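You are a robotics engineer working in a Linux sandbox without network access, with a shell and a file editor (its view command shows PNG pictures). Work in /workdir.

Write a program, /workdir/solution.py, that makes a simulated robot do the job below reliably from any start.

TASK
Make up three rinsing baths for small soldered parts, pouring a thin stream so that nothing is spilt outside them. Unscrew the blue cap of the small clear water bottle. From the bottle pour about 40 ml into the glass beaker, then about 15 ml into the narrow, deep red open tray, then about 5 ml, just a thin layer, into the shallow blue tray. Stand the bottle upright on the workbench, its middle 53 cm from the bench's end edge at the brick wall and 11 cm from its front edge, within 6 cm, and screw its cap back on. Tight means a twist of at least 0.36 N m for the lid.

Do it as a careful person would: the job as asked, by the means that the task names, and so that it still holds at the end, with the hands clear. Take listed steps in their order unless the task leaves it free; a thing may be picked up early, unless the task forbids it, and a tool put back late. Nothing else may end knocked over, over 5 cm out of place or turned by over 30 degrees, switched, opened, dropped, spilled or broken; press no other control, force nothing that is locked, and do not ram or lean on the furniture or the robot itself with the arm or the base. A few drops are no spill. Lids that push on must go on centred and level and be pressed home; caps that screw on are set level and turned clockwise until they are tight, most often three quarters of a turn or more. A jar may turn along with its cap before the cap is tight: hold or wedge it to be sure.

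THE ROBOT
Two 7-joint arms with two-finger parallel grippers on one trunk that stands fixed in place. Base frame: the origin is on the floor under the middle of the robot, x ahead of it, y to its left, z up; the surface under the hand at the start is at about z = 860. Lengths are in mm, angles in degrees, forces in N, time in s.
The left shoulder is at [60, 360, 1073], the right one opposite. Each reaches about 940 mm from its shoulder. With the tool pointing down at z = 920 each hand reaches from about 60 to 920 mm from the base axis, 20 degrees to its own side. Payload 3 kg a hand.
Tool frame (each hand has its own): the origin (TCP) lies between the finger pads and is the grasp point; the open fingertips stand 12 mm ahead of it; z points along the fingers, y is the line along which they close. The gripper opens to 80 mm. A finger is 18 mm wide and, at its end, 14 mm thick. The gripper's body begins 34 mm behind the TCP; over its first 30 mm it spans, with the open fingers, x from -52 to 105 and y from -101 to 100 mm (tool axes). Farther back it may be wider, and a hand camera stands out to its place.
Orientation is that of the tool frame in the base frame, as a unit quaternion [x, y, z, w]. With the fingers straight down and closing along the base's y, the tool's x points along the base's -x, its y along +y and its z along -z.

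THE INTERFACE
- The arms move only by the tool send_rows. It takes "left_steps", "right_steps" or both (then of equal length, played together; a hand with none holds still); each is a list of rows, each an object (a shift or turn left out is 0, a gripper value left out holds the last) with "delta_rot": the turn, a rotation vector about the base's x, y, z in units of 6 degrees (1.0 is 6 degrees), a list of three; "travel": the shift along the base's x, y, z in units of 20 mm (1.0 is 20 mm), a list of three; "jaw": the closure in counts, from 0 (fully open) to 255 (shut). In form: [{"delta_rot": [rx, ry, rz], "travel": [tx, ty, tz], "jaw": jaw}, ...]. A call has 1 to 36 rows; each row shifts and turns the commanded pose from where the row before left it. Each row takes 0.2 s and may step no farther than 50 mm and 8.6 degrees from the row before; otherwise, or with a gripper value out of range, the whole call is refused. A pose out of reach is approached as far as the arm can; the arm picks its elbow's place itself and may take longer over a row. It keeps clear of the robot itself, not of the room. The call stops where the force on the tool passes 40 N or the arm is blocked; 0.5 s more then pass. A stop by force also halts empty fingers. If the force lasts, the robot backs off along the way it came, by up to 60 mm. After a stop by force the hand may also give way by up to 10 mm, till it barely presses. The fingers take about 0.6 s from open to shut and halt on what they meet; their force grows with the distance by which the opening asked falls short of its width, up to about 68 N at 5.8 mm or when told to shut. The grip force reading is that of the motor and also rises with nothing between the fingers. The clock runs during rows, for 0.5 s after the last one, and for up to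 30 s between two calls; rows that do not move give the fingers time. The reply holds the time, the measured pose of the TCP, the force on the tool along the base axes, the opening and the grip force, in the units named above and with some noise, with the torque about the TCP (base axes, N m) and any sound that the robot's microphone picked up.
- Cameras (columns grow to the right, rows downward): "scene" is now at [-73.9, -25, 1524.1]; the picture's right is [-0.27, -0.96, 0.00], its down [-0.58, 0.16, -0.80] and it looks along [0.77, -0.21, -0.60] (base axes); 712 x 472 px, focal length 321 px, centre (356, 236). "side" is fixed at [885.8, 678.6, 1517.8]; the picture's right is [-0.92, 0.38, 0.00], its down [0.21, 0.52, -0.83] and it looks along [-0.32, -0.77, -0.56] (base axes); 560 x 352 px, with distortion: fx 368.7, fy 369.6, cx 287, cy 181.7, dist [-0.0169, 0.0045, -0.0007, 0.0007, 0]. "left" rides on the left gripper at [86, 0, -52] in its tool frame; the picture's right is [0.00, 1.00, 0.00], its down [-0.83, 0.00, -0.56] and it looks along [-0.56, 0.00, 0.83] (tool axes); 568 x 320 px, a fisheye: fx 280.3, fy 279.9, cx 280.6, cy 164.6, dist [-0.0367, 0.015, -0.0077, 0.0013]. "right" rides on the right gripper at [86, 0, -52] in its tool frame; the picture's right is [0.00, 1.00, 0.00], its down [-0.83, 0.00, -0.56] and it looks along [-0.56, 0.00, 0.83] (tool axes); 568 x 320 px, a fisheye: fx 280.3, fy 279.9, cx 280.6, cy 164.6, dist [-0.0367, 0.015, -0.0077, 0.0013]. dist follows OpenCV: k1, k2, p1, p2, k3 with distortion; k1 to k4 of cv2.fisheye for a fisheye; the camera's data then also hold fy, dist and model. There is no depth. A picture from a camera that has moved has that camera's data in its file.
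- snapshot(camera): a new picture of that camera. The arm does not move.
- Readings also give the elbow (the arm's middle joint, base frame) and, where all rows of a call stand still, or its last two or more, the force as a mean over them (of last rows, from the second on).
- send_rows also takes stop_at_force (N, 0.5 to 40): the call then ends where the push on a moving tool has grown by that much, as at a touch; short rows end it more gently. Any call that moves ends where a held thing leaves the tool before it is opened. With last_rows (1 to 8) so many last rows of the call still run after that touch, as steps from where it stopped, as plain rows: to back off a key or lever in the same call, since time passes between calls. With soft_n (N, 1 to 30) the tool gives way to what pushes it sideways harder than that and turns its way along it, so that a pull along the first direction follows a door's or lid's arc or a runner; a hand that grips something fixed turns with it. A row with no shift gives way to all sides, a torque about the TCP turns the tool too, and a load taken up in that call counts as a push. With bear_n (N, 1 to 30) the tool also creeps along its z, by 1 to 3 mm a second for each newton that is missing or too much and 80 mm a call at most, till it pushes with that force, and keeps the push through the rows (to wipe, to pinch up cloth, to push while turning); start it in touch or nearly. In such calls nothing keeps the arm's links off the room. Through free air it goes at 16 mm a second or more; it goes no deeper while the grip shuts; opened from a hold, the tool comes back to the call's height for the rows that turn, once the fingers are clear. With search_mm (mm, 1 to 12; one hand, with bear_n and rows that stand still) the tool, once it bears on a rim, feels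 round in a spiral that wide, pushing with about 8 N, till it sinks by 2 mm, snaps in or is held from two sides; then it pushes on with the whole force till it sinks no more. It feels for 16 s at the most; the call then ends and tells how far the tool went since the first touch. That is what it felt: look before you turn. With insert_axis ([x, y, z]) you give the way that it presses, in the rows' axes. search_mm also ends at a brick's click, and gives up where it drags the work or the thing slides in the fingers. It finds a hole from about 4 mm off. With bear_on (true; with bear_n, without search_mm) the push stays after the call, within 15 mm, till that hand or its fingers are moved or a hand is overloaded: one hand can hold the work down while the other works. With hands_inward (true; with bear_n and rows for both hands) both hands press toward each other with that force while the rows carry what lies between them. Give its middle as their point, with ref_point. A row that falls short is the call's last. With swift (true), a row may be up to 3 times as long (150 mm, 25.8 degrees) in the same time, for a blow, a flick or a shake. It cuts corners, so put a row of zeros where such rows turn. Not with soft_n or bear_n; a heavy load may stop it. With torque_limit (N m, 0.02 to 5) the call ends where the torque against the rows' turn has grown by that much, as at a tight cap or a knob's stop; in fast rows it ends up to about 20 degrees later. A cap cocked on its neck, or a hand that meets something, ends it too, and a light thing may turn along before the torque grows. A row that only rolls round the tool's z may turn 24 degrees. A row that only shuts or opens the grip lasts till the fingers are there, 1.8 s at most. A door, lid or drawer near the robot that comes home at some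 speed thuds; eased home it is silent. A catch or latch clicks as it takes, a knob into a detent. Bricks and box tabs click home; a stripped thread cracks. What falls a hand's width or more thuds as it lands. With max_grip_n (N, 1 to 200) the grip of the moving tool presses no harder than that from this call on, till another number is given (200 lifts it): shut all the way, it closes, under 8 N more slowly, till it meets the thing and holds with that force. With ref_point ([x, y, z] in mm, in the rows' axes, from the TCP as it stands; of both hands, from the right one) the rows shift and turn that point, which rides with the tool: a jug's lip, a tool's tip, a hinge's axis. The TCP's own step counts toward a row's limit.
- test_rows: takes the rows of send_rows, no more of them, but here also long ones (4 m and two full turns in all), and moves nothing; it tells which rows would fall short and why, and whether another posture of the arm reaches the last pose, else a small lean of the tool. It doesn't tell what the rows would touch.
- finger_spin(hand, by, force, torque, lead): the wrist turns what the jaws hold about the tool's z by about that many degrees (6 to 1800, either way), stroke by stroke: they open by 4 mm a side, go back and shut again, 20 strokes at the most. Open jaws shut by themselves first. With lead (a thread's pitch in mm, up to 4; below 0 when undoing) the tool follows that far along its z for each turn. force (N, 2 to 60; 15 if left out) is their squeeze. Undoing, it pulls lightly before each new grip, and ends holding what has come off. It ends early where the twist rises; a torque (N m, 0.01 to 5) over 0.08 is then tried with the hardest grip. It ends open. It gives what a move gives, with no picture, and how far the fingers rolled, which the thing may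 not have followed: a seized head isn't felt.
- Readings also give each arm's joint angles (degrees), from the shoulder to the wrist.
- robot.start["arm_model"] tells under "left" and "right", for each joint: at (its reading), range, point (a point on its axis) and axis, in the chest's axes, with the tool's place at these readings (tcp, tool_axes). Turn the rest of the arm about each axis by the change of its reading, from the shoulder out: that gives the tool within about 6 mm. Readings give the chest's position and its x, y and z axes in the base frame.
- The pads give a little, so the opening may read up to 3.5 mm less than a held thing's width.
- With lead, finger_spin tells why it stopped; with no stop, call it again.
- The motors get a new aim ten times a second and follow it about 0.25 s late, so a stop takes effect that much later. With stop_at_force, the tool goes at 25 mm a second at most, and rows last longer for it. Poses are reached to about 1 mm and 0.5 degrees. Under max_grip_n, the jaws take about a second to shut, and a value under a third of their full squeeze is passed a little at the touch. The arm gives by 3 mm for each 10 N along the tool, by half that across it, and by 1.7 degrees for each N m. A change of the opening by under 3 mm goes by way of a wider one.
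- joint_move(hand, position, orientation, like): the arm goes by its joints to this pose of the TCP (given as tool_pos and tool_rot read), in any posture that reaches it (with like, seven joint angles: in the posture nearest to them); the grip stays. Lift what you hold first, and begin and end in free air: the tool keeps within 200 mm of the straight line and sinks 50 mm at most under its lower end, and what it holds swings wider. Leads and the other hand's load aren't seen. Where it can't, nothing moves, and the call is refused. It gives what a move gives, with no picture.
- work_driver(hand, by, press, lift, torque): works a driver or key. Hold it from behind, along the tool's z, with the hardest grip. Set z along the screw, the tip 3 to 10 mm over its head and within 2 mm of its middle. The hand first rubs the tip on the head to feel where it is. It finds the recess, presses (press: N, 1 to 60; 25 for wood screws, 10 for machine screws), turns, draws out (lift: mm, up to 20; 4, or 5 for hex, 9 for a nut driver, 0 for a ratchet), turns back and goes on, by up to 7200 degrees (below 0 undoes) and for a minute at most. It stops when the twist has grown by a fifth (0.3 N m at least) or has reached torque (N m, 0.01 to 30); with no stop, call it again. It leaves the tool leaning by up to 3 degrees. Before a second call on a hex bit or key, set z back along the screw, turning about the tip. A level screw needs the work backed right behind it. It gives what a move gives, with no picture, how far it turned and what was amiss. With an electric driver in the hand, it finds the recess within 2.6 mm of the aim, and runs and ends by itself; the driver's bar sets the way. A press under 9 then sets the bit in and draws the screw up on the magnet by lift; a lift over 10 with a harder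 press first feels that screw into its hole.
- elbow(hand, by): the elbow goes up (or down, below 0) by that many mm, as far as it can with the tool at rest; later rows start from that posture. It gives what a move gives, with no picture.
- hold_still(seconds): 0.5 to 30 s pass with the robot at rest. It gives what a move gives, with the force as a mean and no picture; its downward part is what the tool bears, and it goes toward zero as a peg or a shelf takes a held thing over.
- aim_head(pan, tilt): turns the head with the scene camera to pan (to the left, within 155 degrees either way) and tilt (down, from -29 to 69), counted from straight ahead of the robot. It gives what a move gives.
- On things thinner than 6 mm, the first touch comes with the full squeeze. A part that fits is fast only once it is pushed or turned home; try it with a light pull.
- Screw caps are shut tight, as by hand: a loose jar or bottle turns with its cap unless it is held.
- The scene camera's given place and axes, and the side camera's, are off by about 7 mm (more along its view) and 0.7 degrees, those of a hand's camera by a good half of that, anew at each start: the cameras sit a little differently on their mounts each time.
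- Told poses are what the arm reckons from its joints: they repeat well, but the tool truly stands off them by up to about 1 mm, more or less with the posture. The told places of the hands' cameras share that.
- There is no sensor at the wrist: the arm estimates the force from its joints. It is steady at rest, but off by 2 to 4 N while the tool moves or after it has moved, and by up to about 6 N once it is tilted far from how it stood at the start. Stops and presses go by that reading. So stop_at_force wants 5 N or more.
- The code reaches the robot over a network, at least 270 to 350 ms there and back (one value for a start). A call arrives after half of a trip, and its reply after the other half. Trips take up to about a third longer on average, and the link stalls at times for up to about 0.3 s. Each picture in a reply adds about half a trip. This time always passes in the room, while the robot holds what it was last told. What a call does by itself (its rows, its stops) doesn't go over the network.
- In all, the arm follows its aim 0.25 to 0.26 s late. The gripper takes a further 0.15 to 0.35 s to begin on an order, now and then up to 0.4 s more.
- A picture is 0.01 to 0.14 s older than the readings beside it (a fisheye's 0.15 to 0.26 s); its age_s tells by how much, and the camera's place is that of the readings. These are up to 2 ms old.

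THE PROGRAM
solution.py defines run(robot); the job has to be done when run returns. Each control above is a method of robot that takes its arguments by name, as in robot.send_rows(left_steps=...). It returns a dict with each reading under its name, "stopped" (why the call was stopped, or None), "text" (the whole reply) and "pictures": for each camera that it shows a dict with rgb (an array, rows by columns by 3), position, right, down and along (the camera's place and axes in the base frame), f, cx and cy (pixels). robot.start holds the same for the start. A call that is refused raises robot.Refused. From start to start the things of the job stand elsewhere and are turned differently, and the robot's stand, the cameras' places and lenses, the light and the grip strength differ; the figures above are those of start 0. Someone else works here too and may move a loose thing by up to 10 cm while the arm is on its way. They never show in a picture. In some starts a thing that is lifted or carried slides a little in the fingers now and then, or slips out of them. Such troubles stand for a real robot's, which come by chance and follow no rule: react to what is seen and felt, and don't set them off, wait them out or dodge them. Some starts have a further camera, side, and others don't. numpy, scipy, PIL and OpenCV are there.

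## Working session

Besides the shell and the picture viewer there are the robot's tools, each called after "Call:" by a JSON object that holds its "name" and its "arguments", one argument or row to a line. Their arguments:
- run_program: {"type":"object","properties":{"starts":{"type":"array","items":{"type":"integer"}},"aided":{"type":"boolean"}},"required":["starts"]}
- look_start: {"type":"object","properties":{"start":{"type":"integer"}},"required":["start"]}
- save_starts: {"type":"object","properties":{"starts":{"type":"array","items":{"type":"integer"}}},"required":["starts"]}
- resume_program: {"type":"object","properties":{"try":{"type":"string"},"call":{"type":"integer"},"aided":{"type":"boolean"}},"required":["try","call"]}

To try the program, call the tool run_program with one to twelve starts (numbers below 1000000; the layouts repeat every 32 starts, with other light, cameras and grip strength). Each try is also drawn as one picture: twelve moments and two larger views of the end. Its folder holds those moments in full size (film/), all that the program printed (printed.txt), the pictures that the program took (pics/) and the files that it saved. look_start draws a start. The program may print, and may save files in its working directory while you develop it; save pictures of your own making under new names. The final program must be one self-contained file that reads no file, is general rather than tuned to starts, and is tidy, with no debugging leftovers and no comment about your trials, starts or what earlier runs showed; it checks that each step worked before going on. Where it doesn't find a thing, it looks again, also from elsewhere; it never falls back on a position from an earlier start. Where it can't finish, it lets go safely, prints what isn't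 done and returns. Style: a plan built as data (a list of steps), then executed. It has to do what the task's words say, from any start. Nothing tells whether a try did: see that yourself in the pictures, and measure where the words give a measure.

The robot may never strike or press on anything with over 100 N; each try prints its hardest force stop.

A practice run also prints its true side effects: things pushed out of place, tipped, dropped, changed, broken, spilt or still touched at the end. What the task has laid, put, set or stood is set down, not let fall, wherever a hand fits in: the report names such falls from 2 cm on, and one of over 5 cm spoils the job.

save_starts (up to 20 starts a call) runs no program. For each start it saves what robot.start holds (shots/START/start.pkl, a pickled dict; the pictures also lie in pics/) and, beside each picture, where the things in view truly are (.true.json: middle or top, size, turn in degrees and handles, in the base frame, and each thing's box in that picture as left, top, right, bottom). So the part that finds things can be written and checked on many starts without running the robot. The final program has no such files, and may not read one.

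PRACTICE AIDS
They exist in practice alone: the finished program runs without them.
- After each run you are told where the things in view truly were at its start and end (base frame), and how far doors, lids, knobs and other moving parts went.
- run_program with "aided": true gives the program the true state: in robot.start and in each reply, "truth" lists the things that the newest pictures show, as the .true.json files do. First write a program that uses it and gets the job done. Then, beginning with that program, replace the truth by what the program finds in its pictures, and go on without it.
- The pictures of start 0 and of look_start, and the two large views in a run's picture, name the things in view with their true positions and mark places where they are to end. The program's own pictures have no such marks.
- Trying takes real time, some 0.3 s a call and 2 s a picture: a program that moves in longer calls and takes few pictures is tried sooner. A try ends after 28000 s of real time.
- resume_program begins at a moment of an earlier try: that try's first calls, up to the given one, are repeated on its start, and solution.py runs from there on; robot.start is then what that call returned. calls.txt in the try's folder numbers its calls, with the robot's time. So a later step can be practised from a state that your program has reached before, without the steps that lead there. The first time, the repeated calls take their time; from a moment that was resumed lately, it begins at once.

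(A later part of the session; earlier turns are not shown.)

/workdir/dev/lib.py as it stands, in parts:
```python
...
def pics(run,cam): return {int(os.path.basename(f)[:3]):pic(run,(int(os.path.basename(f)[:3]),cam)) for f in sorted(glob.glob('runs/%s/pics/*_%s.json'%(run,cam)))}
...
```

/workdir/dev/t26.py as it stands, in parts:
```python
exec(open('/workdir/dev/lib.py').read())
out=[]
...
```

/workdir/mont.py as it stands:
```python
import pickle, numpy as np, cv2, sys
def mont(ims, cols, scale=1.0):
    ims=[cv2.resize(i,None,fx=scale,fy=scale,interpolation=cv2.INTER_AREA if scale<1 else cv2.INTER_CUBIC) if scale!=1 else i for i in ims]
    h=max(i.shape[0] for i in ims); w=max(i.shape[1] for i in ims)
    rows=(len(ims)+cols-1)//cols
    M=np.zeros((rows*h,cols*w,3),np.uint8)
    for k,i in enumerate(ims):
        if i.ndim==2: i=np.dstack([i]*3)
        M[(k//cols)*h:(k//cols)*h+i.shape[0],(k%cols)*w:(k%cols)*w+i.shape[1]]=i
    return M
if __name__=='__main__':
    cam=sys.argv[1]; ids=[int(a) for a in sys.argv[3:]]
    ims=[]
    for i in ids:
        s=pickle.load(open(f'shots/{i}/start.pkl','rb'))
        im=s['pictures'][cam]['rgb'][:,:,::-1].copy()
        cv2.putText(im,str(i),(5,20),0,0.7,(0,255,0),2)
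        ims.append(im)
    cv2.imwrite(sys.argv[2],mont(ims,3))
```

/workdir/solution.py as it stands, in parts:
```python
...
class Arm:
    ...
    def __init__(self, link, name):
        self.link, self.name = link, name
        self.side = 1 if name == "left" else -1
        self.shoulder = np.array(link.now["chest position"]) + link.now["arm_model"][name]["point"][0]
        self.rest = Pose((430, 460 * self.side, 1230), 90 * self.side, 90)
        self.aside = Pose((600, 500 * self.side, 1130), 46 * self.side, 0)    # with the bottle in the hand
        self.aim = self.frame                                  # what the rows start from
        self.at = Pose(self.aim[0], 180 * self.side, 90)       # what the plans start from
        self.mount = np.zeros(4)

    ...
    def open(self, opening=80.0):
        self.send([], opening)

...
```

View /workdir/tmp_b.png

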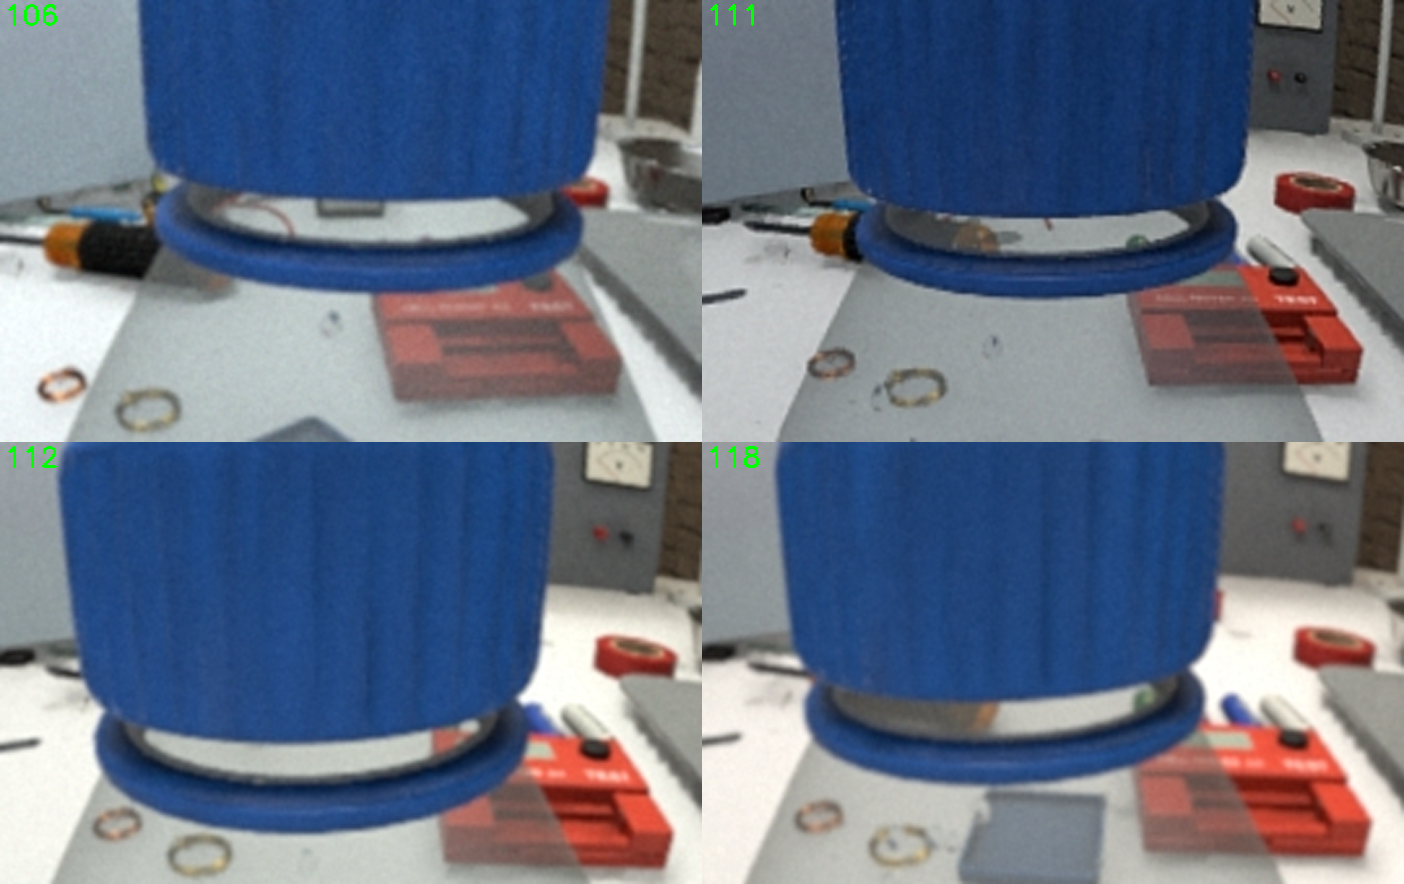

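```bash
cd /workdir && cat > dev/t27.py <<'EOF'
exec(open('/workdir/dev/lib.py').read())
run='045_start106'
P=pics(run,'right')
keys=list(P)
tiles=[]
for k in keys[:8]+keys[-4:]:
    a=P[k]['rgb'][:200,150:420][...,::-1].copy(); a=cv2.resize(a,None,fx=1.3,fy=1.3,interpolation=cv2.INTER_CUBIC)
    cv2.putText(a,str(k),(4,24),0,0.8,(0,255,0),2); tiles.append(a)
    print(k,np.round(P[k]['position'],1))
cv2.imwrite('tmp_b.png',np.vstack([np.hstack(tiles[i:i+4]) for i in (0,4,8)]))
EOF
python3 dev/t27.py; grep -n "def check_cap\|def cap_gap\|def inspect\|gap" solution.py | head -20
```

```text
0 [ 341.1 -287.1 1245.9]
9 [ 355.7 -117.1 1102.7]
12 [ 550.3 -246.1 1182.6]
15 [ 606.6 -101.  1161. ]
17 [ 610.3 -100.4 1051.1]
20 [ 691.  -118.4 1009.5]
26 [ 700.4 -121.7 1009.6]
30 [ 647.4  -15.  1162. ]
236 [ 647.4  -14.7 1010.5]
264 [ 647.8  -14.4 1010.4]
268 [ 647.7  -14.5 1010.4]
270 [ 553.2  -10.2 1161.9]
822:    def gap(self, points):
894:        return min(solid.gap(points) for solid in solids)
902:            room = min(arm.slack(pose), *(solid.gap(points) for solid in solids))
1400:    def check_cap(self):
1564:                gaps = sorted(solid.gap(points) for solid in solids)
1566:                if gaps[0] > 5:
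1567:                    choices.append(Choice(min(gaps[0], 12) + gaps[1] + min(slack, 60) / 2 - 10 * across
```

View /workdir/tmp_b.png

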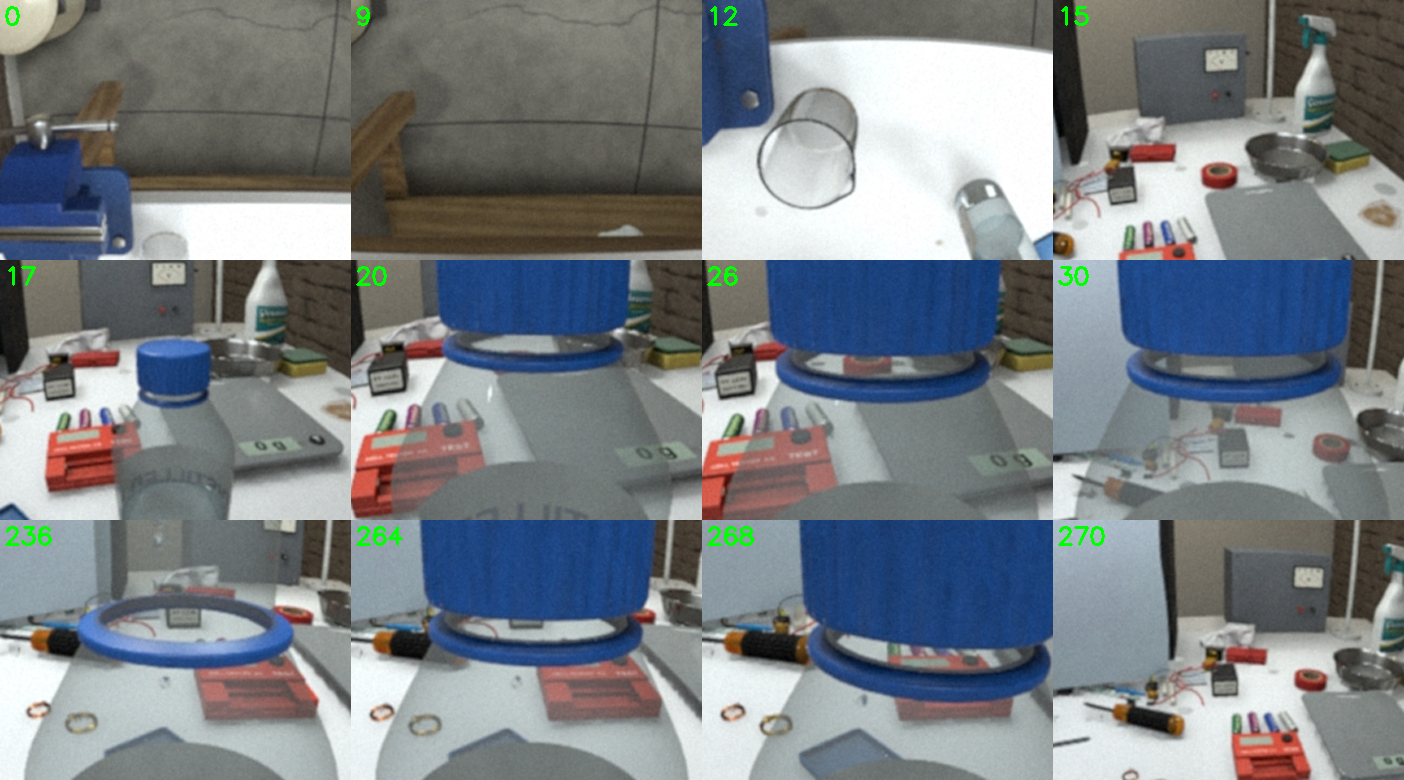

